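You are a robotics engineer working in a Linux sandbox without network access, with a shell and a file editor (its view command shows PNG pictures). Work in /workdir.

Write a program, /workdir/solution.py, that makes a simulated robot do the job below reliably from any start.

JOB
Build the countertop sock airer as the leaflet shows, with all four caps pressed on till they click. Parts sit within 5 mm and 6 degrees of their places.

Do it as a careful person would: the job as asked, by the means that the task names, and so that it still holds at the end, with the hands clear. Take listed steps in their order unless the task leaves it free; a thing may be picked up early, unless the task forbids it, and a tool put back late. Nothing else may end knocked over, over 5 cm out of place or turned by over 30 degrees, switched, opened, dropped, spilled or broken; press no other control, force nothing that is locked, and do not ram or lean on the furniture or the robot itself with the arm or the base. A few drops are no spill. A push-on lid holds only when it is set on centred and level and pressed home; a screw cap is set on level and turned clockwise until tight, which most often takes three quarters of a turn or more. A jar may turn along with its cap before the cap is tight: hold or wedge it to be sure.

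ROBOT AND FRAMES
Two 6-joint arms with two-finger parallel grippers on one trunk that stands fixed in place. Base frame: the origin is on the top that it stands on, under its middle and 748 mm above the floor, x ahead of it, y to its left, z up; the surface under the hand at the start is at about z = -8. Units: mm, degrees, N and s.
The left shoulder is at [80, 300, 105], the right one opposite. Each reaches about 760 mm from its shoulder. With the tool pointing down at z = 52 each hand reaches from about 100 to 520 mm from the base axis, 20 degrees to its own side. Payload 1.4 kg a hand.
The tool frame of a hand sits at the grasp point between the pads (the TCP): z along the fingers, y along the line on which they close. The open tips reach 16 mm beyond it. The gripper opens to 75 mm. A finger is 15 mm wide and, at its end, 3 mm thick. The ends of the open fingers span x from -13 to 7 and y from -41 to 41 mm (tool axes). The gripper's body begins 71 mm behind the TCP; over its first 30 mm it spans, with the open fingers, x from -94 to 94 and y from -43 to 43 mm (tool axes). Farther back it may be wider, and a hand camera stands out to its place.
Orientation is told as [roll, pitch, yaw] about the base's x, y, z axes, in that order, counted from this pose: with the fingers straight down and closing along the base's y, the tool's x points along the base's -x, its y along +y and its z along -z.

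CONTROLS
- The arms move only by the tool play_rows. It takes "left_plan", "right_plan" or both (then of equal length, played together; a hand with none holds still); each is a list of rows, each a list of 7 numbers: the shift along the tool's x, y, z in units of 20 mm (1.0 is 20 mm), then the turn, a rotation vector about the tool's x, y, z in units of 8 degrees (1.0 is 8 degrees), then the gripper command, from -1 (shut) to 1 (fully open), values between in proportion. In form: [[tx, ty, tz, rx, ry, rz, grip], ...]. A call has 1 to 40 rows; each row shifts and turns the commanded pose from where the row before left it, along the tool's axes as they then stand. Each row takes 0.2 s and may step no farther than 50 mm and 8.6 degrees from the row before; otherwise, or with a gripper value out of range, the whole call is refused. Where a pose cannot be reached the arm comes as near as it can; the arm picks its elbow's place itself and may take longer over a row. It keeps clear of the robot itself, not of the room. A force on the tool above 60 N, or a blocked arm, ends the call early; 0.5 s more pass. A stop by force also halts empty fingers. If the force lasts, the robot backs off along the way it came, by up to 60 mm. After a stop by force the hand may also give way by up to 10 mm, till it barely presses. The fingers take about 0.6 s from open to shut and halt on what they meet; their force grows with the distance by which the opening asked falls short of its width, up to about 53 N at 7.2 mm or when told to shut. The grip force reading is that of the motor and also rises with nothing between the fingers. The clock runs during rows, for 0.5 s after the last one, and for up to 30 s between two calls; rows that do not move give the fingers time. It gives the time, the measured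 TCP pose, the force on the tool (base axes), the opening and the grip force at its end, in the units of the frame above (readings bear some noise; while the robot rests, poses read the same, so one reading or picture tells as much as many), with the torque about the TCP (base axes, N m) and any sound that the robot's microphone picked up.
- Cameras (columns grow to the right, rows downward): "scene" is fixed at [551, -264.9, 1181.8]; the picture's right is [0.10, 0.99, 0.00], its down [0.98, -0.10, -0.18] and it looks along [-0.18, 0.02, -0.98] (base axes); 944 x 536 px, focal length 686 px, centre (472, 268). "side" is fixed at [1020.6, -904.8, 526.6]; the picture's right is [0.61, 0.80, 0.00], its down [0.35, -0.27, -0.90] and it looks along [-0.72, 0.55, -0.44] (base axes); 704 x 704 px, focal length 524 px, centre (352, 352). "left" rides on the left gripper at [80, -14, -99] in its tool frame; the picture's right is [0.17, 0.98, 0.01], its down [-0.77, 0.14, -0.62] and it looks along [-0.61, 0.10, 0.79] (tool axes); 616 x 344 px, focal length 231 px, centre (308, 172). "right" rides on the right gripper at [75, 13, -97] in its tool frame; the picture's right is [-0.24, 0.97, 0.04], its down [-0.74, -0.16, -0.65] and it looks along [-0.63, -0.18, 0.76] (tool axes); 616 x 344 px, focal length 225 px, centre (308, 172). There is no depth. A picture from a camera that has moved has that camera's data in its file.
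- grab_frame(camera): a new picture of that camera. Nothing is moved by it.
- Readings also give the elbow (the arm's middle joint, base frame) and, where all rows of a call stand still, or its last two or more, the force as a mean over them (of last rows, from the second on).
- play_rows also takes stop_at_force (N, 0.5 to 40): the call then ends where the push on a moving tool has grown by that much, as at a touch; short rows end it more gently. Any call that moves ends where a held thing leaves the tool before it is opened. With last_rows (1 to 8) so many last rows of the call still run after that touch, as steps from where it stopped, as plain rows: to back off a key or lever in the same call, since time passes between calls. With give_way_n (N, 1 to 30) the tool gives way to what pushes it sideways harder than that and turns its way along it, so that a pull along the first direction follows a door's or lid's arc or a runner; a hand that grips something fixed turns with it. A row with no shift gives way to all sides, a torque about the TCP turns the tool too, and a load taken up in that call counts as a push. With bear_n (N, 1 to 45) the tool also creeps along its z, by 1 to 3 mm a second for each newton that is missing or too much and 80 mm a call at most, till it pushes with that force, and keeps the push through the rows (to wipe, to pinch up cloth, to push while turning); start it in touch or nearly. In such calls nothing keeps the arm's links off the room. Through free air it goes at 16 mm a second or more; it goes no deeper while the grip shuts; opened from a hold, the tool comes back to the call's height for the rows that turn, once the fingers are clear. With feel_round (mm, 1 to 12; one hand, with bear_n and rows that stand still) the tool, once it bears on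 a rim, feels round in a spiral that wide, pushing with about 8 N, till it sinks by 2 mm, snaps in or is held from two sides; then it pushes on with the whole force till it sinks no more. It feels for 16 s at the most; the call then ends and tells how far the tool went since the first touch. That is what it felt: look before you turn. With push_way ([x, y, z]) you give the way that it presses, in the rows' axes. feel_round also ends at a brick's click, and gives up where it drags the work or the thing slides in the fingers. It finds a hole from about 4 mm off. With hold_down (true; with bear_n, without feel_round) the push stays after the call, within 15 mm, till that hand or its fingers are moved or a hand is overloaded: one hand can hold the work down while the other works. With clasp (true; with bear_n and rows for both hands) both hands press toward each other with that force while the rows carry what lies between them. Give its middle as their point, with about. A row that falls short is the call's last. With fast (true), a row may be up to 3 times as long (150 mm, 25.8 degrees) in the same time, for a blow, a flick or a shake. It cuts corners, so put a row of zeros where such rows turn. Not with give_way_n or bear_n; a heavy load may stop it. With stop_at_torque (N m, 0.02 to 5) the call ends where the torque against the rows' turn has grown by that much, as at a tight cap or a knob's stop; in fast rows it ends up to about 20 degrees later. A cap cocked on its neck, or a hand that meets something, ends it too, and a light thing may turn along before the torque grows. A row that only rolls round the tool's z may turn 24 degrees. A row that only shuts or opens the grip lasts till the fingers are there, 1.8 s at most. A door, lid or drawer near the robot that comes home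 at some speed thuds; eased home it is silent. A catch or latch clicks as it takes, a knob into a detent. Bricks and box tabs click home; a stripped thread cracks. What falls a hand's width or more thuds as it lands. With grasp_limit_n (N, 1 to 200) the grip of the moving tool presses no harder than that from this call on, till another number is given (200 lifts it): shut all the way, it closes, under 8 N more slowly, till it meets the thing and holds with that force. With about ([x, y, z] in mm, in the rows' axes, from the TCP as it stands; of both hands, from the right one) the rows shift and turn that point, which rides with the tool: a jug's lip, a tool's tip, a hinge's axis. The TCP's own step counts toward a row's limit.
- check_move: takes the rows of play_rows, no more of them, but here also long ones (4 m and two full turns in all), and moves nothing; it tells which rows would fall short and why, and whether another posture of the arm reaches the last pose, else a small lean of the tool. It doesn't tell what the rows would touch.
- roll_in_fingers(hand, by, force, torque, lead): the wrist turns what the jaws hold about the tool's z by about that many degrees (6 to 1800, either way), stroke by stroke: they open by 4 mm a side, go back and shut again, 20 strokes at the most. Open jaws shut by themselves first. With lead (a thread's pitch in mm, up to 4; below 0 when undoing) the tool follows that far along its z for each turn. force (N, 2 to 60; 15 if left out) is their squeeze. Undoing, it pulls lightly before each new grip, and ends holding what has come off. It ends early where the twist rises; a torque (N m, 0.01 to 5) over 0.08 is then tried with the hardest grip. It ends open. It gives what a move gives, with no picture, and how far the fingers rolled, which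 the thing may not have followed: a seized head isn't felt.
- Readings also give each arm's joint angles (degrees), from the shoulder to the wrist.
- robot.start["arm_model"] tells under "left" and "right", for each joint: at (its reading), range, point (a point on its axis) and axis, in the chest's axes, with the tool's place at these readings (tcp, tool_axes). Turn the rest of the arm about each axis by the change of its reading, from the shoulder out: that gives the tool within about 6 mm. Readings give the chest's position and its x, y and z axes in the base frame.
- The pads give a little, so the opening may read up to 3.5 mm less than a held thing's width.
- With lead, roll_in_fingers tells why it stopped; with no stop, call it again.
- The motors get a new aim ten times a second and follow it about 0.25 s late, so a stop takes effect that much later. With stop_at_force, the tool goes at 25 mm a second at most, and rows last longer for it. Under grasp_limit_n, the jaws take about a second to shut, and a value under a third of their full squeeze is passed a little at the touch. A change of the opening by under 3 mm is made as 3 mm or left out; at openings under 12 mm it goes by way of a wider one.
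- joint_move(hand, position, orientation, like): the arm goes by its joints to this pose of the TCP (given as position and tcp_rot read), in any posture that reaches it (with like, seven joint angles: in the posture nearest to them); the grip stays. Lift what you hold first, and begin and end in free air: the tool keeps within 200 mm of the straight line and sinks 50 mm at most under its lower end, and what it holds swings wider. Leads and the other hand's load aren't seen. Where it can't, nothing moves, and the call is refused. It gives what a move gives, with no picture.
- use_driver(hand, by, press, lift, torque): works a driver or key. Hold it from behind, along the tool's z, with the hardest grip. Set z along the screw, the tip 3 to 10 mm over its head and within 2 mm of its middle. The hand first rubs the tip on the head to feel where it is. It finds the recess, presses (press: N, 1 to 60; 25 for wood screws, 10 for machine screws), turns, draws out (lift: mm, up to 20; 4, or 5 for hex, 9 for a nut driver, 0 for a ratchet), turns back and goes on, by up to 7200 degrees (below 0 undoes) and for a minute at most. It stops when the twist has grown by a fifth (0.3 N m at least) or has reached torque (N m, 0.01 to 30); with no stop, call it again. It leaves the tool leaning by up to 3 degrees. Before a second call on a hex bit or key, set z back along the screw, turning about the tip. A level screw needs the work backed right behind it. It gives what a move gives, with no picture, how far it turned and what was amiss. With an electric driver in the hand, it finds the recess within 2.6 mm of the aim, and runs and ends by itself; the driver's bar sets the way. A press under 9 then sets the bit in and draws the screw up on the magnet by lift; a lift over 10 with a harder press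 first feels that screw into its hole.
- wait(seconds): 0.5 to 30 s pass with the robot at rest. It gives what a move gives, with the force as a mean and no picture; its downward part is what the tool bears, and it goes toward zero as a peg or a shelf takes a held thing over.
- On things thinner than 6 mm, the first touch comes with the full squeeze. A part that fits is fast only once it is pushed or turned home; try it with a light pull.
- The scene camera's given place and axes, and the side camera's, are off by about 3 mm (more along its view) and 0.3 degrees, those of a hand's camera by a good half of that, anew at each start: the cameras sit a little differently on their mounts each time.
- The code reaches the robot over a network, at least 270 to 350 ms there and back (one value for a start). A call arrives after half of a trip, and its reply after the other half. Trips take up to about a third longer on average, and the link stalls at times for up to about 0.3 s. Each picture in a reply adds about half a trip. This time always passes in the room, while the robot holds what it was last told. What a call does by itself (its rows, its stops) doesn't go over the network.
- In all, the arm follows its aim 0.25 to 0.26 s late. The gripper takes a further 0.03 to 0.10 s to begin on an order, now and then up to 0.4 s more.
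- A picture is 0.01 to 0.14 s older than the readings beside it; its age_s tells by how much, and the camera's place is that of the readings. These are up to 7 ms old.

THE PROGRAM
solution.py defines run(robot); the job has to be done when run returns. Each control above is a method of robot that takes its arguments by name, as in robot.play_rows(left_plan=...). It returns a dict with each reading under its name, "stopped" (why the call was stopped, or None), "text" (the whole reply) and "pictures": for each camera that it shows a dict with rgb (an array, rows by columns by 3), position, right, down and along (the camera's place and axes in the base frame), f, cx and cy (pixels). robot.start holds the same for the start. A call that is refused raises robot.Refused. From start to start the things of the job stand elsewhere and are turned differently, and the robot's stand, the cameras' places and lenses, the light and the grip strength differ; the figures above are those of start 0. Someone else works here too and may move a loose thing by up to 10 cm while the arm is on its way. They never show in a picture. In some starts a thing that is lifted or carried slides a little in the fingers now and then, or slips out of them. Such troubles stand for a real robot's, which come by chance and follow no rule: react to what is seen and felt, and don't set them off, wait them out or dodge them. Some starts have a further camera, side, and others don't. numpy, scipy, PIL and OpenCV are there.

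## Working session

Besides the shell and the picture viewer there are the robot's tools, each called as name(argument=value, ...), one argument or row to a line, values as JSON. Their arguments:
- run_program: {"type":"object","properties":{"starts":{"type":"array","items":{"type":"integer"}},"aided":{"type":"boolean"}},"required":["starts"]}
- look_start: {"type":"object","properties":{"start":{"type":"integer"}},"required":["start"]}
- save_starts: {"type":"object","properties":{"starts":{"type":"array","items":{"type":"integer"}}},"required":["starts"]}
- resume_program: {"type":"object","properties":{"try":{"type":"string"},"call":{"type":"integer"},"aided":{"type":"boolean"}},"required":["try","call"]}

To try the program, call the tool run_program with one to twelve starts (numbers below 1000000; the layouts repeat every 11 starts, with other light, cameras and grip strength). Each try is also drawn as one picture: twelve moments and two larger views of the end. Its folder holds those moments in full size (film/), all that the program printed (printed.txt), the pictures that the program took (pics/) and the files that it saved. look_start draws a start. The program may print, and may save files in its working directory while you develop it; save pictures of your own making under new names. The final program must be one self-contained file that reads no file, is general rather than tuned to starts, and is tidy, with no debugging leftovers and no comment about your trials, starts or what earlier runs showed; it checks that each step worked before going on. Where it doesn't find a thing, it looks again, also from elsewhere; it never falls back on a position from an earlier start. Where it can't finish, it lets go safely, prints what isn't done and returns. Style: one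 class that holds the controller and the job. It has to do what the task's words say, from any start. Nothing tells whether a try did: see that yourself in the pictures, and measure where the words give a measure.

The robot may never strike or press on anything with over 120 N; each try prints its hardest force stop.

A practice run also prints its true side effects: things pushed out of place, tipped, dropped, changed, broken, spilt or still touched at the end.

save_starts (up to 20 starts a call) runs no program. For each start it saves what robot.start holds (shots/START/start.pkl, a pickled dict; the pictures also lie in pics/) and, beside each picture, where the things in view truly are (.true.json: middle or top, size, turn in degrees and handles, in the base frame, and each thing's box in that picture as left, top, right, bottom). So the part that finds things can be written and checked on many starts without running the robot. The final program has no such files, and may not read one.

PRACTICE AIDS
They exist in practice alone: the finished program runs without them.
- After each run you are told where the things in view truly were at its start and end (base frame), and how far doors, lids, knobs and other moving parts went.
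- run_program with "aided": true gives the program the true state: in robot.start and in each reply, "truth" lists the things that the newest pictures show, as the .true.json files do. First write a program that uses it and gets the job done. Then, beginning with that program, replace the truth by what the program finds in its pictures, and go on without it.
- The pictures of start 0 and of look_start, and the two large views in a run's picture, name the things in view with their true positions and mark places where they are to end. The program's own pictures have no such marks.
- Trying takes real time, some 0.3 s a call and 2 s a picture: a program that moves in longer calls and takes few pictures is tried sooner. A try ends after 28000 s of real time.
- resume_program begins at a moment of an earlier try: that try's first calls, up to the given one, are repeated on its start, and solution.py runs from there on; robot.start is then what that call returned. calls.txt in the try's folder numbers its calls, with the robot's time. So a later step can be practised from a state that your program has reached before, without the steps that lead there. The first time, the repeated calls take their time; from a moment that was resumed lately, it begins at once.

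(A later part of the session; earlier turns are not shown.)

```bash
cd /workdir && ls && wc -l src/* exp/* && cat mk && cat src/00_head.py
```

```text
exp
mk
mkexp
ov
pics
runs
shots
solution.py
src
start0
v
   212 src/00_head.py
   189 src/10_kit.py
    72 src/20_pictures.py
   173 src/30_filter.py
   168 src/35_see.py
   158 src/50_move.py
   116 src/60_grasp.py
    46 exp/a1.py
    29 exp/a2.py
    19 exp/a3.py
    29 exp/a4.py
    29 exp/a5.py
     9 exp/a6.py
    18 exp/a7.py
    16 exp/a8.py
    14 exp/aid.py
    27 exp/c1.py
    32 exp/e1.py
    13 exp/e2.py
    31 exp/e3.py
    18 exp/e4.py
    29 exp/e5.py
    17 exp/k0.py
    39 exp/kin.py
    20 exp/lib.py
    11 exp/m1.py
    12 exp/m2.py
     9 exp/m3.py
    11 exp/mont.py
    45 exp/probe.py
    37 exp/rig.py
    14 exp/t1.py
    17 exp/t2.py
    22 exp/t3.py
    22 exp/t3l.py
     9 exp/t4.py
    13 exp/t5.py
    13 exp/t6.py
    82 exp/vis.py
  1840 total
#!/bin/bash
# mk eN : experiment with probe ; mk : plain solution
cd /workdir
if [ -z "$1" ]; then cat src/*.py > solution.py; else (cat src/[0-8]*.py exp/aid.py exp/probe.py; for f in "$@"; do cat exp/$f.py; done) > solution.py; fi
python -m py_compile solution.py; rm -rf __pycache__
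"""Builds the countertop sock airer: posts, notched bars, rails, clamp bars and caps.

One Kalman filter holds the places of all parts together with the errors of the arms and the
cameras. Every picture is matched against solid models of the parts and updates that filter.
Lengths are in mm, angles in degrees, and poses are 4 x 4 matrices.
"""
from functools import cache
from itertools import combinations, permutations, product
from types import SimpleNamespace as Record

import cv2
import numpy as np
from numpy.linalg import inv, norm
from scipy.spatial.transform import Rotation

# ---------------------------------------------------------------------------- geometry

X, Y, Z = np.eye(3)


def shift(x=0.0, y=0.0, z=0.0):
    pose = np.eye(4)
    pose[:3, 3] = x, y, z
    return pose


def turn(axis, angle):
    i, j = {"x": (1, 2), "y": (2, 0), "z": (0, 1)}[axis]
    pose = np.eye(4)
    pose[i, i] = pose[j, j] = np.cos(np.radians(angle))
    pose[j, i] = np.sin(np.radians(angle))
    pose[i, j] = -pose[j, i]
    return pose


def screw(twist):
    """The pose reached by a twist (shift, rotation vector), or a stack of them."""
    twist = np.asarray(twist, float)
    move, spin = twist[..., :3], np.radians(twist[..., 3:6])
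    pose = np.zeros(twist.shape[:-1] + (4, 4))
    pose[..., :3, :3] = Rotation.from_rotvec(spin).as_matrix()
    pose[..., :3, 3] = move + np.cross(spin, move) / 2
    pose[..., 3, 3] = 1
    return pose


def rotation_of(pose):
    return Rotation.from_matrix(pose[:3, :3]).as_rotvec(degrees=True)


def twist_of(pose):
    spin = rotation_of(pose)
    return np.r_[pose[:3, 3] - np.cross(np.radians(spin), pose[:3, 3]) / 2, spin]


def carry(pose, points):
    return np.asarray(points, float) @ pose[:3, :3].T + pose[:3, 3]


def between(start, end, share):
    pose = start @ screw(np.r_[0, 0, 0, share * rotation_of(inv(start) @ end)])
    pose[:3, 3] = start[:3, 3] + share * (end[:3, 3] - start[:3, 3])
    return pose


def heading(vector):
    return np.degrees(np.arctan2(vector[1], vector[0]))


def unit(vectors):
    return vectors / (norm(vectors, axis=-1, keepdims=True) + 1e-12)


def ramp(values, low, high):
    return np.clip((values - low) / (high - low), 0, 1)


# ---------------------------------------------------------------------------- the arms

UPPER_ARM, FOREARM, ELBOW_RISE, WRIST_DROP, TOOL_ASIDE, TOOL_LENGTH = 264, 245, 60, 74, 44, 166.3
TOOL_DOWN = turn("y", 180)
JOINT_LOW = np.array([-148, -88, 2, -88, 2, -118.0])
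JOINT_HIGH = np.array([173, 118, 175, 88, 178, 118.0])
JOINT_PLAY, BACKLASH = np.array([0.07, 0.06, 0.06, 0.1, 0.1, 0.1]), 0.15
FULL_OPENING = 75.0


def arm_root(side):
    """Where the first joint sits; side is 1 for the right arm and -1 for the left."""
    return shift(60, -300 * side, 105)


def link_poses(side, joints):
    """The poses of the six links and of the tool."""
    poses = [arm_root(side) @ turn("z", side * joints[0])]
    for step in (shift(20) @ turn("y", joints[1]),
                 shift(z=UPPER_ARM) @ turn("y", joints[2] - 90),
                 shift(FOREARM, 0, ELBOW_RISE) @ turn("y", joints[3] - 90),
                 shift(z=-WRIST_DROP) @ turn("x", side * (90 - joints[4])),
                 turn("z", -side * joints[5]),
                 shift(-TOOL_ASIDE, 0, -TOOL_LENGTH) @ TOOL_DOWN):
        poses.append(poses[-1] @ step)
    return np.array(poses)


def solve_joints(side, tool):
    """The joint angles for a tool pose or a stack of them. Too far off, the elbow is out of range."""
    wrist = (tool @ [-TOOL_ASIDE, 0, -TOOL_LENGTH, 1] - arm_root(side)[:, 3]).T
    swing, axes = np.arctan2(wrist[1], wrist[0]), (tool @ TOOL_DOWN).T
    ahead = np.cos(swing) * axes[:, 0] + np.sin(swing) * axes[:, 1]
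    aside = np.cos(swing) * axes[:, 1] - np.sin(swing) * axes[:, 0]
    pitch, roll = np.arctan2(ahead[2], axes[2, 2]), np.arctan2(aside[0], aside[1])
    out = np.hypot(wrist[0], wrist[1]) - 20 + WRIST_DROP * np.sin(pitch)
    up = wrist[2] + WRIST_DROP * np.cos(pitch)
    lower = np.hypot(FOREARM, ELBOW_RISE)
    cosine = (out ** 2 + up ** 2 - UPPER_ARM ** 2 - lower ** 2) / (2 * UPPER_ARM * lower)
    bend = np.arccos(np.clip(cosine, -1, 1))
    shoulder = np.arctan2(out, up) - np.arctan2(lower * np.sin(bend), UPPER_ARM + lower * np.cos(bend))
    elbow = bend + np.arctan2(ELBOW_RISE, FOREARM)
    return np.degrees([side * swing, shoulder, elbow, pitch + np.pi - shoulder - elbow,
                       np.arccos(np.clip(-side * aside[2], -1, 1)), -side * roll]).T


def joint_room(joints):
    """Degrees left to the nearest joint end or to the stretched elbow."""
    room = np.minimum(joints - JOINT_LOW, JOINT_HIGH - joints).min(-1)
    return np.minimum(room, (joints[..., 2] - 25) / 2)


def gravity_torques(side, joints):
    """Rough torques (N m) of the arm's own weight, under which the joints give a little."""
    poses = link_poses(side, joints)[:6]
    centres = [(0, 0, 0), (0, 0, 132), (122, 0, 55), (35, 0, -60), (0, 0, -10), (0, 0, -75)]
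    weights = np.array([0, 14, 10, 4.6, 4, 7])
    places = np.array([carry(pose, centre) for pose, centre in zip(poses, centres)])
    axes = side * Z, Y, Y, Y, -side * X, -side * Z
    levers = [weights[j:] @ (places[j:] - poses[j, :3, 3]) for j in range(6)]
    return np.einsum("ja,jab,jb->j", np.cross(levers, -Z), poses[:, :3, :3], axes) / 1000


def corners(xs, ys, zs):
    return np.array(list(product(xs, ys, zs)), float)


def gripper_pieces(opening):
    """Convex pieces of the fingers and the palm, each as its corners in the tool frame."""
    levels = [(16, -5, 5, 3), (-3, -20, 6, 6), (-38, -55, 6, 18), (-53, -95, 6, 28),
              (-67, -95, 6, 28)]
    pieces = [corners((-95, 6), (-43, 43), (-57, -88))]
    for side in (-1, 1):
        rings = [corners((back, front), (side * opening / 2, side * (opening / 2 + thick)), [z])
                 for z, back, front, thick in levels]
        pieces += [np.vstack(pair) for pair in zip(rings, rings[1:])]
    return pieces


def beads(start, end, radius, gap):
    """Balls (x, y, z, radius) strung along a line."""
    count = int(norm(np.subtract(end, start)) / gap) + 2
    return np.c_[np.linspace(start, end, count), np.full(count, radius)]


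LINK_BALLS = {
    1: beads((0, 0, 0), (0, 0, UPPER_ARM), 40, 30),
    2: np.vstack([beads((0, 0, 0), (40, 0, 55), 45, 30), beads((40, 0, 58), (245, 0, 60), 38, 25)]),
    3: np.vstack([beads((0, 0, 0), (35, 0, -20), 42, 25), beads((35, 0, -74), (80, 0, -74), 36, 20)]),
    4: beads((0, 0, 15), (0, 0, -70), 30, 15),
}


@cache
def gripper_balls(opening):
    """Balls that cover the gripper; they grow with the distance from the finger tips."""
    balls = [beads((-TOOL_ASIDE, 0, -100), (-TOOL_ASIDE, 0, -140), 30, 15)]
    for piece in gripper_pieces(opening):
        counts = np.ceil(np.ptp(piece, axis=0) / 13).astype(int) + 1
        near, far = (piece[piece[:, 2] == z] for z in np.unique(piece[:, 2]))
        for ring in np.linspace(near, far, counts[2]):
            low, high = ring.min(0), ring.max(0)
            points = corners(*(np.linspace(low[k], high[k], counts[k]) for k in (0, 1)), [low[2]])
            balls.append(np.c_[points, (16 - points[:, 2]) / 40])
    return np.unique(np.vstack(balls), axis=0)


def pack_boxes(boxes):
    """Boxes, each a pose and half sizes, as one array with a last axis that runs over them."""
    return np.array([np.c_[inv(pose)[:3], half] for pose, half in boxes], np.float32).T


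def least_gap(balls, boxes):
    """The least distance between some balls and packed boxes; below zero if they overlap."""
    def gaps(some, among):
        local = np.tensordot(some[:, :3].astype(np.float32), among[:3], 1) + among[3]
        beyond = np.abs(local) - among[4]
        return np.sqrt((np.maximum(beyond, 0) ** 2).sum(1)) + np.minimum(beyond.max(1), 0) - some[:, 3:]

    rough = gaps(balls[::7], boxes).min(0)
    return gaps(balls, boxes[..., rough < rough.min() + 110]).min()


def span(xs, ys, zs):
    """The upright box between these limits."""
    return shift(*np.mean([xs, ys, zs], axis=1)), np.ptp([xs, ys, zs], axis=1) / 2


ROBOT_STAND = [span((-55, 55), (-55, 55), (-20, 55)), span((-35, 35), (-40, 40), (0, 115)),
               (shift(z=70) @ turn("y", -16.5) @ shift(z=350), (20, 20, 350)),
               *(span((20, 110), (y - 108, y + 108), (-20, 20)) for y in (-300, 300)),
               *(span((15, 110), (y - 48, y + 48), (0, 140)) for y in (-300, 300))]

PARKED = {"right": (-70, 5, 70, 80, 90, 0), "left": (-12, 0, 75, 80, 90, 0)}
```

```bash
cd /workdir && cat src/10_kit.py src/20_pictures.py
```

```text
# ---------------------------------------------------------------------------- the kit
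# Proportions of the kit at size 1; its real size is measured.

SOCKET_X, SOCKET_Y, SOCKET_TOP, SOCKET_FLOOR = 116.7, 143.3, 36.0, 6.6
POST_WIDTH, POST_SHOULDER, POST_LENGTH = 16.8, 180.0, 220.0
BAR_WIDTH, BAR_LENGTH, NOTCHED_HEIGHT, CLAMP_HEIGHT = 21.4, 260.0, 19.2, 11.8
NOTCH_PITCH, NOTCH_WIDTH, NOTCH_FLOOR = 35.6, 14.3, 6.0
RAIL_WIDTH, RAIL_LENGTH, RAIL_KNOB = 13.3, 326.0, 18.0
CAP_WIDTH, CAP_HEIGHT = 22.0, 16.0
HOLDER_PITCH = 53.0

ROOM, WHITE, LIT_WHITE, HOLE, WOOD, TEAL, GREY, BROWN = range(8)
LIGHT, WOODEN, TEALISH = range(3)


def block(x, y, low, high, length, width, stuff):
    """A solid: its middle, its half sizes, whether it is round, and what it is made of."""
    return [x, y, (low + high) / 2, length / 2, width / 2, (high - low) / 2, 0, stuff]


def disc(x, low, high, width, stuff):
    return [x, 0, (low + high) / 2, width / 2, width / 2, (high - low) / 2, 1, stuff]


def base_solids():
    solids = [block(0, 0, 0, SOCKET_FLOOR, 267, 320, WHITE)]
    for side in (-1, 1):
        solids += [block(side * 135.5, 0, 0, 18, 4, 328, WHITE),
                   block(0, side * 162, 0, 18, 275, 4, WHITE)]
    for x, y in product((-SOCKET_X, SOCKET_X), (-SOCKET_Y, SOCKET_Y)):
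        solids += [block(x, y, SOCKET_FLOOR, SOCKET_TOP, 29.6, 29.6, WHITE),
                   block(x, y, SOCKET_TOP, SOCKET_TOP + 0.02, 17.8, 17.8, HOLE)]
    return solids


def bar_holes(height, width):
    return [disc(x, z - 0.02, z + 0.02, width, HOLE)
            for x, z in product((-SOCKET_X, SOCKET_X), (0, height))]


def notched_solids():
    solids = [block(0, 0, 0, NOTCH_FLOOR, BAR_LENGTH, BAR_WIDTH, WOOD)]
    walls = [(k - 2.5) * NOTCH_PITCH + side * NOTCH_WIDTH / 2 for k in range(6) for side in (-1, 1)]
    walls = [-BAR_LENGTH / 2] + walls + [BAR_LENGTH / 2]
    for low, high in zip(walls[::2], walls[1::2]):
        solids.append(block((low + high) / 2, 0, NOTCH_FLOOR, NOTCHED_HEIGHT, high - low,
                            BAR_WIDTH, WOOD))
    return solids + bar_holes(NOTCHED_HEIGHT, 9.4)


SOLIDS = {kind: np.array(solids, float) for kind, solids in {
    "base": base_solids(),
    "post": [block(0, 0, 0, POST_SHOULDER, POST_WIDTH, POST_WIDTH, WOOD),
             disc(0, POST_SHOULDER, 212, 8.4, GREY), disc(0, 212, POST_LENGTH, 6.8, GREY)],
    "notched bar": notched_solids(),
    "clamp bar": [block(0, 0, 0, CLAMP_HEIGHT, BAR_LENGTH, BAR_WIDTH, TEAL),
                  *bar_holes(CLAMP_HEIGHT, 10.2)],
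    "rail": [disc(0, -156, 156, RAIL_WIDTH, LIT_WHITE),
             disc(0, 156, RAIL_LENGTH / 2, RAIL_KNOB, GREY),
             disc(0, -RAIL_LENGTH / 2, -156, RAIL_KNOB, GREY)],
    "cap": [disc(0, 0, 13, CAP_WIDTH, TEAL), disc(0, 13, CAP_HEIGHT, 16, TEAL)],
    "holder": [block(0, 0, 0, 30, 212, 42, BROWN)],
}.items()}


def sized(solids, size):
    return solids * np.r_[np.full(6, size), 1, 1]


def bounds(solids):
    return (solids[:, :3] - solids[:, 3:6]).min(0), (solids[:, :3] + solids[:, 3:6]).max(0)


def cast_rays(solids, eye, rays):
    """For each ray: the distance to the first solid, what that is made of, and its normal."""
    start = (eye - solids[:, :3]) / solids[:, 3:6]
    step = rays[:, None] / solids[:, 3:6] + 1e-12
    first, second = (-1 - start) / step, (1 - start) / step
    enter, leave = np.minimum(first, second), np.maximum(first, second)
    is_round = solids[:, 6] > 0
    a = (step[:, is_round, :2] ** 2).sum(2)
    b = (step[:, is_round, :2] * start[is_round, :2]).sum(2)
    square = b * b - a * ((start[is_round, :2] ** 2).sum(1) - 1)
    root = np.where(square > 0, np.sqrt(np.abs(square)), -1)
    enter[:, is_round, :2] = ((-b - root) / a)[..., None]
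    leave[:, is_round, :2] = ((-b + root) / a)[..., None]
    depth = enter.max(2)
    depth[(depth > leave.min(2)) | (depth < 0)] = np.inf
    rows, hit = np.arange(len(rays)), depth.argmin(1)
    normals = np.eye(3)[enter[rows, hit].argmax(1)] * -np.sign(rays)
    return depth[rows, hit], solids[hit, 7].astype(int), normals


def edge_points(solids, eye, pixel_angle):
    """Points on the edges that face the eye, their directions, and the number of their edge."""
    edges = []
    for solid in solids:
        middle, half = solid[:3], solid[3:6]
        seen_from = (eye - middle) / half
        gap = 4 * pixel_angle * max(norm(np.maximum(np.abs(eye - middle) - half / 2, 0)), 40)
        lines = []
        if solid[6]:
            angles = np.linspace(0, 2 * np.pi, int(np.clip(7 * half[0] / gap, 12, 32)), False)
            ring = np.c_[np.cos(angles), np.sin(angles), 0 * angles]
            for end, arc in product((-1, 1), np.array_split(ring, 4)):
                if end * seen_from[2] < 1:
                    arc = arc[(arc @ seen_from > 1) & (half[2] > 0.5)]
                edges.append((middle + half * (arc + end * Z), np.cross(Z, arc)))
            spread = np.degrees(np.arccos(1 / max(norm(seen_from[:2]), 1)))
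            lines = [(turn("z", heading(seen_from) + side * spread)[:3, 0], 2) for side in (-1, 1)]
        else:
            for axis, first, second in product(range(3), (-1, 1), (-1, 1)):
                corner = np.roll([0, first, second], axis)
                if (corner * seen_from).max() > 1 and (half[2] > 0.5 or corner[2] > 0):
                    lines.append((corner, axis))
        for corner, axis in lines:
            if half[axis] > 1.6:
                count = int(np.clip(2 * half[axis] / gap, 3, 30))
                along = np.tile(np.eye(3)[axis], (count, 1))
                shares = np.linspace(-1, 1, count + 2)[1:-1, None]
                edges.append((middle + half * (corner + shares * along), along))
    numbers = np.repeat(np.arange(len(edges)), [len(points) for points, _ in edges])
    return np.vstack([e[0] for e in edges]), np.vstack([e[1] for e in edges]), numbers



@cache
def load_balls(kind):
    """Balls that cover a part while it is carried."""
    low, high = bounds(SOLIDS[kind])
    halves = (high - low) / 2
    radius = np.sort(halves)[1]
    reach = np.eye(3)[halves.argmax()] * (halves.max() - radius)
    return beads(low + halves - reach, low + halves + reach, 1.1 * radius, 10)


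def holds(kind, size):
    """Tool poses in a part's frame at which it can be held, each with a cost."""
    def hold(x, z, tilt):
        return shift(x, 0, z) @ turn("y", -tilt) @ TOOL_DOWN

    def by_the_tips(x, z, tilt):
        lowest = carry(hold(0, 0, tilt), [[-5, 0, 16], [5, 0, 16]])[:, 2].min()
        return hold(x - 10 * np.sin(np.radians(tilt)), z - lowest, tilt)

    if kind == "post":
        for tilt in range(20, 76, 5):
            above = min((48 - 4 * np.sin(np.radians(tilt))) / np.cos(np.radians(tilt)), 85)
            yield hold(0, POST_LENGTH * size - above, tilt) @ shift(z=-2), abs(tilt - 55) / 10
    elif kind == "cap":
        for tilt in range(0, 57, 4):
            yield by_the_tips(0, 2.5, tilt), tilt / 8
    elif kind == "rail":
        for x, tilt in product(range(-100, 101, 20), range(-40, 41, 10)):
            yield turn("y", -90) @ by_the_tips(x, -8, tilt), abs(x) / 15 + abs(tilt) / 10
    else:
        for x, tilt in product(range(-50, 60, 15), range(8, 45, 4)):
            yield by_the_tips(x, 2, tilt), abs(x + 35) / 15 + tilt / 10


def symmetries(kind):
    """The turns in a part's own frame that leave it as it was."""
    step = {"post": 90, "cap": 15, "rail": 6}.get(kind, 180)
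    return np.array([turn("z", angle) @ turn("x", flip) for angle in range(0, 360, step)
                     for flip in ((0, 180) if kind == "rail" else (0,))])


# Per kind: the width in the grip, and how far it rises to get free and sinks into its seat.
TRAITS = {"post": Record(width=POST_WIDTH, lift=44, drop=40, gap=6),
          "notched bar": Record(width=BAR_WIDTH, lift=45, drop=46, gap=1.8),
          "rail": Record(width=RAIL_WIDTH, lift=45, drop=25, gap=3),
          "clamp bar": Record(width=BAR_WIDTH, lift=45, drop=30, gap=1.8),
          "cap": Record(width=CAP_WIDTH, lift=45, drop=20, gap=2)}
BACK_OFF = 40


def leaflet_steps():
    """For each step of the leaflet, the seats to be filled, in the base's frame."""
    def seats(kind, xs, ys, z, turned=np.eye(4)):
        return [Record(kind=kind, place=place, turn=turned, part=None) for place in corners(xs, ys, [z])]

    xs, ys, shoulder = (-SOCKET_X, SOCKET_X), (-SOCKET_Y, SOCKET_Y), SOCKET_FLOOR + POST_SHOULDER
    return [seats("post", xs[::-1], ys, SOCKET_FLOOR),
            seats("notched bar", [0], ys, shoulder),
            seats("rail", (2.5 - np.arange(6)) * NOTCH_PITCH, [0],
                  shoulder + NOTCH_FLOOR + RAIL_WIDTH / 2, turn("z", 90) @ turn("y", 90)),
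            seats("clamp bar", [0], ys, shoulder + NOTCHED_HEIGHT),
            seats("cap", xs, ys, shoulder + NOTCHED_HEIGHT + CLAMP_HEIGHT)]

# ---------------------------------------------------------------------------- pictures

def camera_pose(picture):
    left, _, right = np.linalg.svd(np.c_[picture["right"], picture["down"], picture["along"]])
    pose = shift(*picture["position"])
    pose[:3, :3] = left @ right
    return pose


def project(view, points):
    """The pixels of points that are given in the camera's frame."""
    return points[..., :2] / np.maximum(points[..., 2:], 1) * view.focal + view.centre


def sample(image, pixels):
    flat = pixels.reshape(-1, 2).astype(np.float32)
    padded = np.pad(flat, ((0, -len(flat) % 1024), (0, 0))).reshape(-1, 1024, 2)
    values = cv2.remap(image, padded, None, cv2.INTER_LINEAR, borderMode=cv2.BORDER_REPLICATE)
    return values.reshape(-1, *image.shape[2:])[:len(flat)].reshape(pixels.shape[:-1] + image.shape[2:])


def colour_features(rgb, white):
    """Per pixel: the log of the brightness, and how much it looks like wood and like teal."""
    red, green, blue = cv2.split(cv2.GaussianBlur(rgb, (0, 0), 0.6) / np.float32(white))
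    total = red + green + blue + 25
    return cv2.merge([np.log(total), ramp((red - blue) / total, 0.06, 0.17),
                      ramp((green - red) / total, 0.04, 0.18)])


def edge_contrasts(before, after):
    """For edges between two stuffs: weights on the features whose rise marks such an edge."""
    def rise(stuff):
        return (after == stuff) * 1.0 - (before == stuff)

    weights = np.zeros((len(before), 3))
    weights[:, LIGHT] = 5 * rise(LIT_WHITE)
    for stuff, feature, weight in ((WOOD, WOODEN, 1.8), (TEAL, TEALISH, 1.8), (HOLE, LIGHT, -2.5),
                                   (BROWN, LIGHT, 0)):
        meets = rise(stuff) != 0
        weights[meets] = weight * rise(stuff)[meets, None] * np.eye(3)[feature]
    return weights


def edge_evidence(rises, contrasts):
    """How well the features' rises across edges agree with what is expected there, up to 1."""
    marked = np.clip((rises * contrasts).sum(-1), -0.5, 1)
    plain = np.minimum(np.abs(rises[..., LIGHT]) * 3, 0.5)
    return np.where(contrasts.any(-1), marked, plain)


def find_edges(view, outline, pixels, reach):
    """Across each outline point: how far off the fitting edge is, and its signed strength."""
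    span = np.ceil(2 * reach) + 2
    steps = np.arange(-span, span + 0.1, 0.5)
    line = pixels[:, None] + outline.normals[:, None] * steps[:, None]
    aside = outline.normals[:, None, ::-1] * [1.2, -1.2]
    colours, features = (sum(sample(image, line + k * aside) for k in (-1, 0, 1)) / 3
                         for image in (view.rgb, view.features))
    slope = (colours[:, 5:-1] - colours[:, 1:-5]) / 4 + (colours[:, 4:-2] - colours[:, 2:-4]) / 2
    strength = norm(slope, axis=2) / np.sqrt(3)
    evidence = edge_evidence(features[:, 6:] - features[:, :-6], outline.contrasts[:, None])
    steps = steps[3:-3]
    inner = strength[:, 1:-1]
    peaks = ((inner > strength[:, 2:]) & (inner >= strength[:, :-2]) & (inner > 2.5)
             & (evidence[:, 1:-1] > 0.12))
    merit = peaks * (evidence * strength ** 0.3 * np.exp(-0.5 * (steps / reach) ** 2))[:, 1:-1]
    rows, best = np.arange(len(pixels)), merit.argmax(1) + 1
    low, top, high = (strength[rows, best + k] for k in (-1, 0, 1))
    offsets = steps[best] + 0.25 * np.clip((low - high) / np.minimum(low - 2 * top + high, -1e-6), -1, 1)
    return offsets, top * np.sign(slope[rows, best].sum(1)) * peaks.any(1)
```

```bash
cd /workdir && cat src/30_filter.py src/35_see.py
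```

```text
class AirerBuilder:
    """The controller and the job."""

    def __init__(self, robot):
        self.robot = robot
        self.reading = robot.start
        self.random = np.random.default_rng(0)
        self.state, self.covariance = np.zeros(0), np.zeros((0, 0))
        self.size_slot = self.add_unknowns([0.06], 0.94)
        self.table_slot = self.add_unknowns([6], -6)
        self.lens_slots, self.whites = {}, {}
        for camera in robot.start["pictures"]:
            doubt = np.array([3, 3, 5, 0.3, 0.3, 0.3]) * (0.55 if camera in ("left", "right") else 1)
            self.lens_slots[camera] = self.add_unknowns(doubt)
            self.whites[camera] = np.ones(3)
        self.arms = {"right": self.make_arm("right", 1), "left": self.make_arm("left", -1)}
        self.parts = []
        self.base = None
        self.rear = 200

    def make_arm(self, name, side):
        arm = Record(kind="arm", name=name, side=side, opening=FULL_OPENING, held=None,
                     trail=0.0, calibrated=False)
        arm.joints = arm.first_joints = solve_joints(side, self.read_tool(arm))
        arm.first_torques = gravity_torques(side, arm.joints)
        arm.first_place = self.read_tool(arm)[:3, 3]
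        arm.bracket = inv(self.read_tool(arm)) @ camera_pose(self.reading["pictures"][name])
        arm.pictures = 1
        arm.zero_slots = self.add_unknowns([0.7, 0.7, 0.7, 3.5, 1.5, 2.5])
        arm.sag_slots = self.add_unknowns([0, 0.05, 0.08, 0.3, 0.6, 0], [0, 0.03, 0.03, 0.6, 1.5, 0])
        arm.root_slots = self.add_unknowns([1.5, 1.5, 1.5, 0.3, 0.4, 0], [0, 0, 0, 0, -0.3, 0])
        arm.play_slots = self.add_unknowns(JOINT_PLAY)
        arm.backlash_slot = self.add_unknowns([0.06], 0.12)
        arm.slots = np.arange(arm.zero_slots[0], len(self.state))
        return arm

    # ------------------------------------------------------------------------ what is known

    def add_unknowns(self, doubts, values=0.0):
        slots = np.arange(len(doubts)) + len(self.state)
        self.state = np.r_[self.state, np.zeros(len(doubts)) + values]
        self.covariance = np.pad(self.covariance, (0, len(doubts)))
        self.covariance[slots, slots] = np.square(doubts)
        return slots

    @property
    def size(self):
        return self.state[self.size_slot[0]]

    @property
    def table(self):
        return self.state[self.table_slot[0]]

    def read_tool(self, arm):
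        roll, pitch, yaw = self.reading[arm.name + "_tcp_rot"]
        return (shift(*self.reading[arm.name + "_position"])
                @ turn("z", yaw) @ turn("y", pitch) @ turn("x", roll) @ TOOL_DOWN)

    @staticmethod
    def arm_placement(arm, state):
        """Where the arm stands, such that its readings are nearly true in its first posture."""
        joints = arm.first_joints + state[arm.zero_slots] + state[arm.sag_slots] * arm.first_torques
        return (shift(*arm.first_place) @ screw(state[arm.root_slots])
                @ shift(*-link_poses(arm.side, joints)[-1, :3, 3]))

    @staticmethod
    def joint_errors(arm, state, torques):
        """No weight bears on the first joint, so it trails its motor by its backlash."""
        errors = state[arm.zero_slots] + state[arm.sag_slots] * torques + state[arm.play_slots]
        errors[:1] += state[arm.backlash_slot] * arm.trail
        return errors

    def true_links(self, arm, joints, state=None, torques=None):
        """Where the links and the tool truly are when the joints read like this."""
        state = self.state if state is None else state
        torques = gravity_torques(arm.side, joints) if torques is None else torques
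        return (self.arm_placement(arm, state)
                @ link_poses(arm.side, joints + self.joint_errors(arm, state, torques)))

    def tool(self, arm):
        return self.true_links(arm, arm.joints)[-1]

    def joints_for(self, arm, tool):
        """The joint readings at which the tool truly has a pose; only roughly for a stack of poses."""
        joints = solve_joints(arm.side, inv(self.arm_placement(arm, self.state)) @ tool)
        torques = (gravity_torques(arm.side, joints - self.state[arm.zero_slots])
                   if joints.ndim == 1 else arm.first_torques)
        return joints - self.joint_errors(arm, self.state, torques)

    def pose(self, thing, state=None, view=None):
        """The pose of a part, of an arm's tool, or (for None) of the table top."""
        state = self.state if state is None else state
        if thing is None:
            return shift(z=state[self.table_slot[0]])
        if thing.kind == "arm":
            joints, torques = view.postures[thing.name] if view else (thing.joints, None)
            return self.true_links(thing, joints, state, torques)[-1]
        return (self.pose(thing.parent, state, view) @ thing.anchor @ screw(state[thing.slots])
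                @ thing.from_pivot)

    def grip_pose(self, part):
        """The pose of a held part in the tool's frame."""
        return part.anchor @ screw(self.state[part.slots]) @ part.from_pivot

    def attach(self, part, parent, pose, doubts, pivot=np.eye(4)):
        """Notes that a part rides on a parent; the doubts hold about a pivot in the part's frame."""
        part.parent = parent
        part.anchor = inv(self.pose(parent)) @ pose @ pivot
        part.from_pivot = inv(pivot)
        self.state[part.slots] = 0
        self.covariance[part.slots] = self.covariance[:, part.slots] = 0
        self.doubt(part, doubts)

    def doubt(self, part, doubts):
        self.covariance[part.slots, part.slots] += np.square(doubts)

    def new_part(self, kind):
        return Record(kind=kind, slots=self.add_unknowns(np.zeros(6)), seat=None)

    def note_reading(self, reading):
        """Takes new readings in; the more an arm has moved, the less is known of its play."""
        self.reading = reading
        for arm in self.arms.values():
            joints = solve_joints(arm.side, self.read_tool(arm))
            kept = np.exp(-max(np.abs(joints - arm.joints).max() - 0.2, 0) / 40)
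            arm.trail = np.clip(arm.trail - (joints[0] - arm.joints[0]) / BACKLASH, -1, 1)
            arm.joints, slots = joints, arm.play_slots
            self.state[slots] *= kept
            self.covariance[slots] *= kept
            self.covariance[:, slots] *= kept
            self.covariance[slots, slots] += (1 - kept ** 2) * np.square(JOINT_PLAY)

    def eye(self, view, state=None):
        """The true pose of the camera that took a view."""
        state = self.state if state is None else state
        arm = self.arms.get(view.camera)
        told = self.pose(arm, state, view) @ arm.bracket if arm else view.told
        return told @ screw(state[self.lens_slots[view.camera]])

    def sighting(self, view, part, state):
        """The part's pose in the camera's frame, and how it and the size vary with the state."""
        def seen(values):
            return inv(self.eye(view, values)) @ self.pose(part, values, view)

        slots = {*self.table_slot, *self.lens_slots[view.camera]}
        for thing in (part, self.arms.get(view.camera)):
            while thing is not None:
                slots.update(thing.slots)
                thing = getattr(thing, "parent", None)
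        pose, slopes = seen(state), np.zeros((7, len(state)))
        for slot in slots:
            if self.covariance[slot, slot] > 0:
                nudged = state.copy()
                nudged[slot] += 1e-3
                slopes[:6, slot] = twist_of(inv(pose) @ seen(nudged)) / 1e-3
        slopes[6, self.size_slot] = 1
        return pose, slopes

    def absorb(self, view, part, match):
        """The iterated Kalman update with one matched part."""
        state = self.state
        for _ in range(4):
            pose, slopes = self.sighting(view, part, state)
            miss = np.r_[twist_of(inv(match.pose) @ pose), state[self.size_slot] - match.size]
            miss += slopes @ (self.state - state)
            shared = self.covariance @ slopes.T
            gain = shared @ inv(np.eye(7) + match.information @ slopes @ shared)
            earlier, state = state, self.state + gain @ (match.pull - match.information @ miss)
            if np.abs(state - earlier).max() < 0.5:
                break
        covariance = self.covariance - gain @ match.information @ shared.T
        self.state, self.covariance = state, (covariance + covariance.T) / 2

    # ------------------------------------------------------------------------ seeing

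    def grab(self, camera):
        return self.make_view(camera, self.robot.grab_frame(camera=camera)["pictures"][camera])

    def make_view(self, camera, picture):
        view = Record(camera=camera, told=camera_pose(picture), focal=picture["f"],
                      centre=np.array([picture["cx"], picture["cy"]]) - 0.5,
                      rgb=np.asarray(picture["rgb"], np.float32), postures={})
        for arm in self.arms.values():
            joints = arm.joints
            if arm.name == camera:
                arm.pictures += 1
                arm.bracket = between(arm.bracket, inv(self.read_tool(arm)) @ view.told,
                                      1 / arm.pictures)
                joints = solve_joints(arm.side, view.told @ inv(arm.bracket))
            view.postures[arm.name] = joints, gravity_torques(arm.side, joints)
        view.features = colour_features(view.rgb, self.whites[camera])
        view.robot_depth = self.robot_depth(view)
        return view

    def robot_depth(self, view):
        """Per pixel, the depth beyond which the robot or the picture's border hides things."""
        to_camera, patches = inv(self.eye(view)), []
        ring = np.array([turn("z", angle)[:3, 0] for angle in range(0, 360, 30)])
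        for arm in self.arms.values():
            links = to_camera @ self.true_links(arm, view.postures[arm.name][0])
            pieces = gripper_pieces(self.reading[arm.name + "_grip_width"])
            patches += [carry(links[-1], piece) for piece in pieces]
            if arm.name != view.camera:
                for link, balls in [*LINK_BALLS.items(), (-1, self.camera_balls(arm))]:
                    patches += [carry(links[link], ball[:3]) + 1.15 * ball[3] * ring for ball in balls]
        depth = np.full(view.rgb.shape[:2], 1e5, np.float32)
        for patch in sorted(patches, key=lambda points: -points[:, 2].min()):
            if patch[:, 2].min() > 10:
                hull = cv2.convexHull(project(view, patch).round().astype(np.int32))
                cv2.fillConvexPoly(depth, hull, float(patch[:, 2].min()))
        depth[[0, -1]] = depth[:, [0, -1]] = 0
        return cv2.erode(depth, np.ones((7, 7)))

    @staticmethod
    def camera_balls(arm):
        housing = carry(arm.bracket, [0, 0, -14])
        return np.vstack([beads((-16, 0, -120), housing, 8, 10), np.r_[housing, 18]])

    def outline(self, view, part, pose, size):
        """The points on the part's edges that show when it has this pose in the camera's frame."""
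        solids = sized(SOLIDS[part.kind], size)
        points, along, edges = edge_points(solids, inv(pose)[:3, 3], 1 / view.focal)
        seen = carry(pose, points)
        pixels = project(view, seen)
        normals = unit(project(view, carry(pose, points + 0.1 * along)) - pixels)[:, ::-1] * [-1, 1]
        sides = np.vstack([pixels - 0.25 * normals, pixels + 0.25 * normals])
        rays = unit(np.vstack([np.c_[(sides - view.centre) / view.focal, np.ones(len(sides))], seen]))
        depth, stuff, faces = cast_rays(solids, inv(pose)[:3, 3], rays @ pose[:3, :3])
        stuff[(stuff == WHITE) & (faces[:, 2] > 0)] = LIT_WHITE
        eye = self.eye(view)
        for other in self.parts:
            if other is not part:
                local = inv(self.pose(other, view=view)) @ eye
                shape, turned = sized(SOLIDS[other.kind], size), rays @ local[:3, :3].T
                low, high = bounds(shape)
                hull = np.r_[(low + high) / 2, (high - low) / 2, 0, ROOM][None]
                near = np.flatnonzero(cast_rays(hull, local[:3, 3], turned)[0] < depth)
                if len(near):
                    reach, made_of, facing = cast_rays(shape, local[:3, 3], turned[near])
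                    made_of[(made_of == WHITE) & (facing[:, 2] > 0)] = LIT_WHITE
                    first = reach < depth[near]
                    depth[near[first]], stuff[near[first]] = reach[first], made_of[first]
                    faces[near[first]] = 0
        stuff[np.isinf(depth)] = ROOM
        depth = np.minimum(depth, 1e5).reshape(3, -1)
        stuff, faces = stuff.reshape(3, -1), faces.reshape(3, -1, 3)
        flat = (stuff[0] == stuff[1]) & (faces[0] == faces[1]).all(1)
        shows = (~flat & (depth[2] > norm(seen, axis=1) - 0.7) & (seen[:, 2] > 20)
                 & (seen[:, 2] < sample(view.robot_depth, pixels.round())))
        return Record(points=points[shows], pixels=pixels[shows], normals=normals[shows],
                      edges=edges[shows], contrasts=edge_contrasts(stuff[0, shows], stuff[1, shows]))

    def search(self, view, outline, pose, doubts):
        """A coarse to fine random search for the twist and growth that fit the picture best."""
        chosen = self.random.permutation(len(outline.points))[:160]
        points, normals = outline.points[chosen], outline.normals[chosen]
        values, vectors = np.linalg.eigh(doubts)
        modes = vectors * np.sqrt(np.maximum(values, 0))

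        def pixels_at(changes):
            poses = pose @ screw(changes)
            grown = points * (1 + changes[:, 6, None, None] / self.size)
            return project(view, grown @ poses[:, :3, :3].transpose(0, 2, 1) + poses[:, None, :3, 3])

        motion = (pixels_at(modes.T * 0.01) - outline.pixels[chosen]).reshape(7, -1) / 0.01
        mix, travel, _ = np.linalg.svd(motion / np.sqrt(len(points)), full_matrices=False)
        modes, level, seeds = modes @ mix, 1.3 * travel[0], np.zeros((1, 7))
        while level > 0.6:
            count = int(np.clip(200 * level, 400, 4000))
            tries = seeds[self.random.integers(len(seeds), size=count)]
            tries += self.random.normal(size=(count, 7)) * np.minimum(
                level / (travel + 1e-9), 1.3 if len(seeds) == 1 else 0.6)
            tries = np.vstack([seeds, tries])
            blur = np.clip(level / 6, 0.3, 5)
            features, step = cv2.GaussianBlur(view.features, (0, 0), blur), (blur + 0.7) * normals
            pixels = pixels_at(tries @ modes.T)
            rises = sample(features, pixels + step) - sample(features, pixels - step)
            merit = edge_evidence(rises, outline.contrasts[chosen]).mean(1) - 0.003 * (tries ** 2).sum(1)
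            seeds, level = tries[np.argsort(-merit)[:12]], level / 2
        return modes @ seeds[0]

    def match(self, view, part):
        """Fits a part to a view, within what is known already. None if too little of it shows."""
        expected, slopes = self.sighting(view, part, self.state)
        outline = self.outline(view, part, expected, self.size)
        if len(outline.points) < 12:
            return None
        # The eighth unknown is how far bright areas bleed into dark ones.
        doubts = np.diag([0] * 7 + [0.15 ** 2])
        doubts[:7, :7] = slopes @ self.covariance @ slopes.T
        change = np.r_[self.search(view, outline, expected, doubts[:7, :7]), 0]
        for round_, reach in enumerate((1.6, 1.2, 1.0, 0.8, 0.8)):
            pose, size = expected @ screw(change), self.size + change[6]
            if round_ in (0, 2):
                outline = self.outline(view, part, pose, size)
                if len(outline.points) < 12:
                    return None
                shape = outline.points / size
            points = shape * size
            pixels = project(view, carry(pose, points))
            offsets, strength = find_edges(view, outline, pixels, reach)
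            offsets += change[7] * np.sign(strength)
            push = np.stack([((project(view, carry(pose, points + 0.01 * axis)) - pixels)
                              * outline.normals).sum(1) / 0.01 for axis in (X, Y, Z)], 1)
            rows = np.c_[push, np.radians(np.cross(points, push)), (push * shape).sum(1),
                         -np.sign(strength)]
            trust = ramp(np.abs(strength), 0, 12) / (1 + (offsets / (0.6 * reach)) ** 2) ** 2
            # The points of one edge share a good part of their error.
            weights = trust / (0.3 ** 2 + 0.15 ** 2 * np.bincount(outline.edges, trust)[outline.edges])
            information, pull = rows.T @ (rows * weights[:, None]), rows.T @ (weights * offsets)
            change = doubts @ np.linalg.solve(np.eye(8) + information @ doubts,
                                              pull + information @ change)
        bleed = information[:7, 7] / (information[7, 7] + 1 / doubts[7, 7])
        counts = np.where(outline.contrasts.any(1), 1, 0.3)
        found = (strength != 0) & (np.abs(offsets) < 1)
        return Record(pose=pose, size=size, outline=outline, found=found,
                      support=counts @ found / counts.sum(),
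                      information=information[:7, :7] - np.outer(bleed, information[7, :7]),
                      pull=pull[:7] - bleed * (pull[7] - change[7] / doubts[7, 7]))

    def observe(self, view, part):
        """Updates from a part. True if it is seen, False if it is missing, None if it is hidden."""
        match = self.match(view, part)
        if match is None:
            return None
        if match.support < 0.5:
            return False
        self.absorb(view, part, match)
        return True

    def balance_white(self, view):
        """Takes the base's floor as white for this camera."""
        floor = corners(range(-90, 91, 15), range(-120, 121, 15), [SOCKET_FLOOR]) * self.size
        seen = carry(inv(self.eye(view)) @ self.pose(self.base), floor)
        pixels = project(view, seen)
        colours = sample(view.rgb, pixels)
        usable = (seen[:, 2] < sample(view.robot_depth, pixels.round())) & (colours.max(1) < 250)
        if usable.sum() > 10:
            self.whites[view.camera] = np.median(unit(colours[usable]), axis=0) * np.sqrt(3)
            view.features = colour_features(view.rgb, self.whites[view.camera])
```

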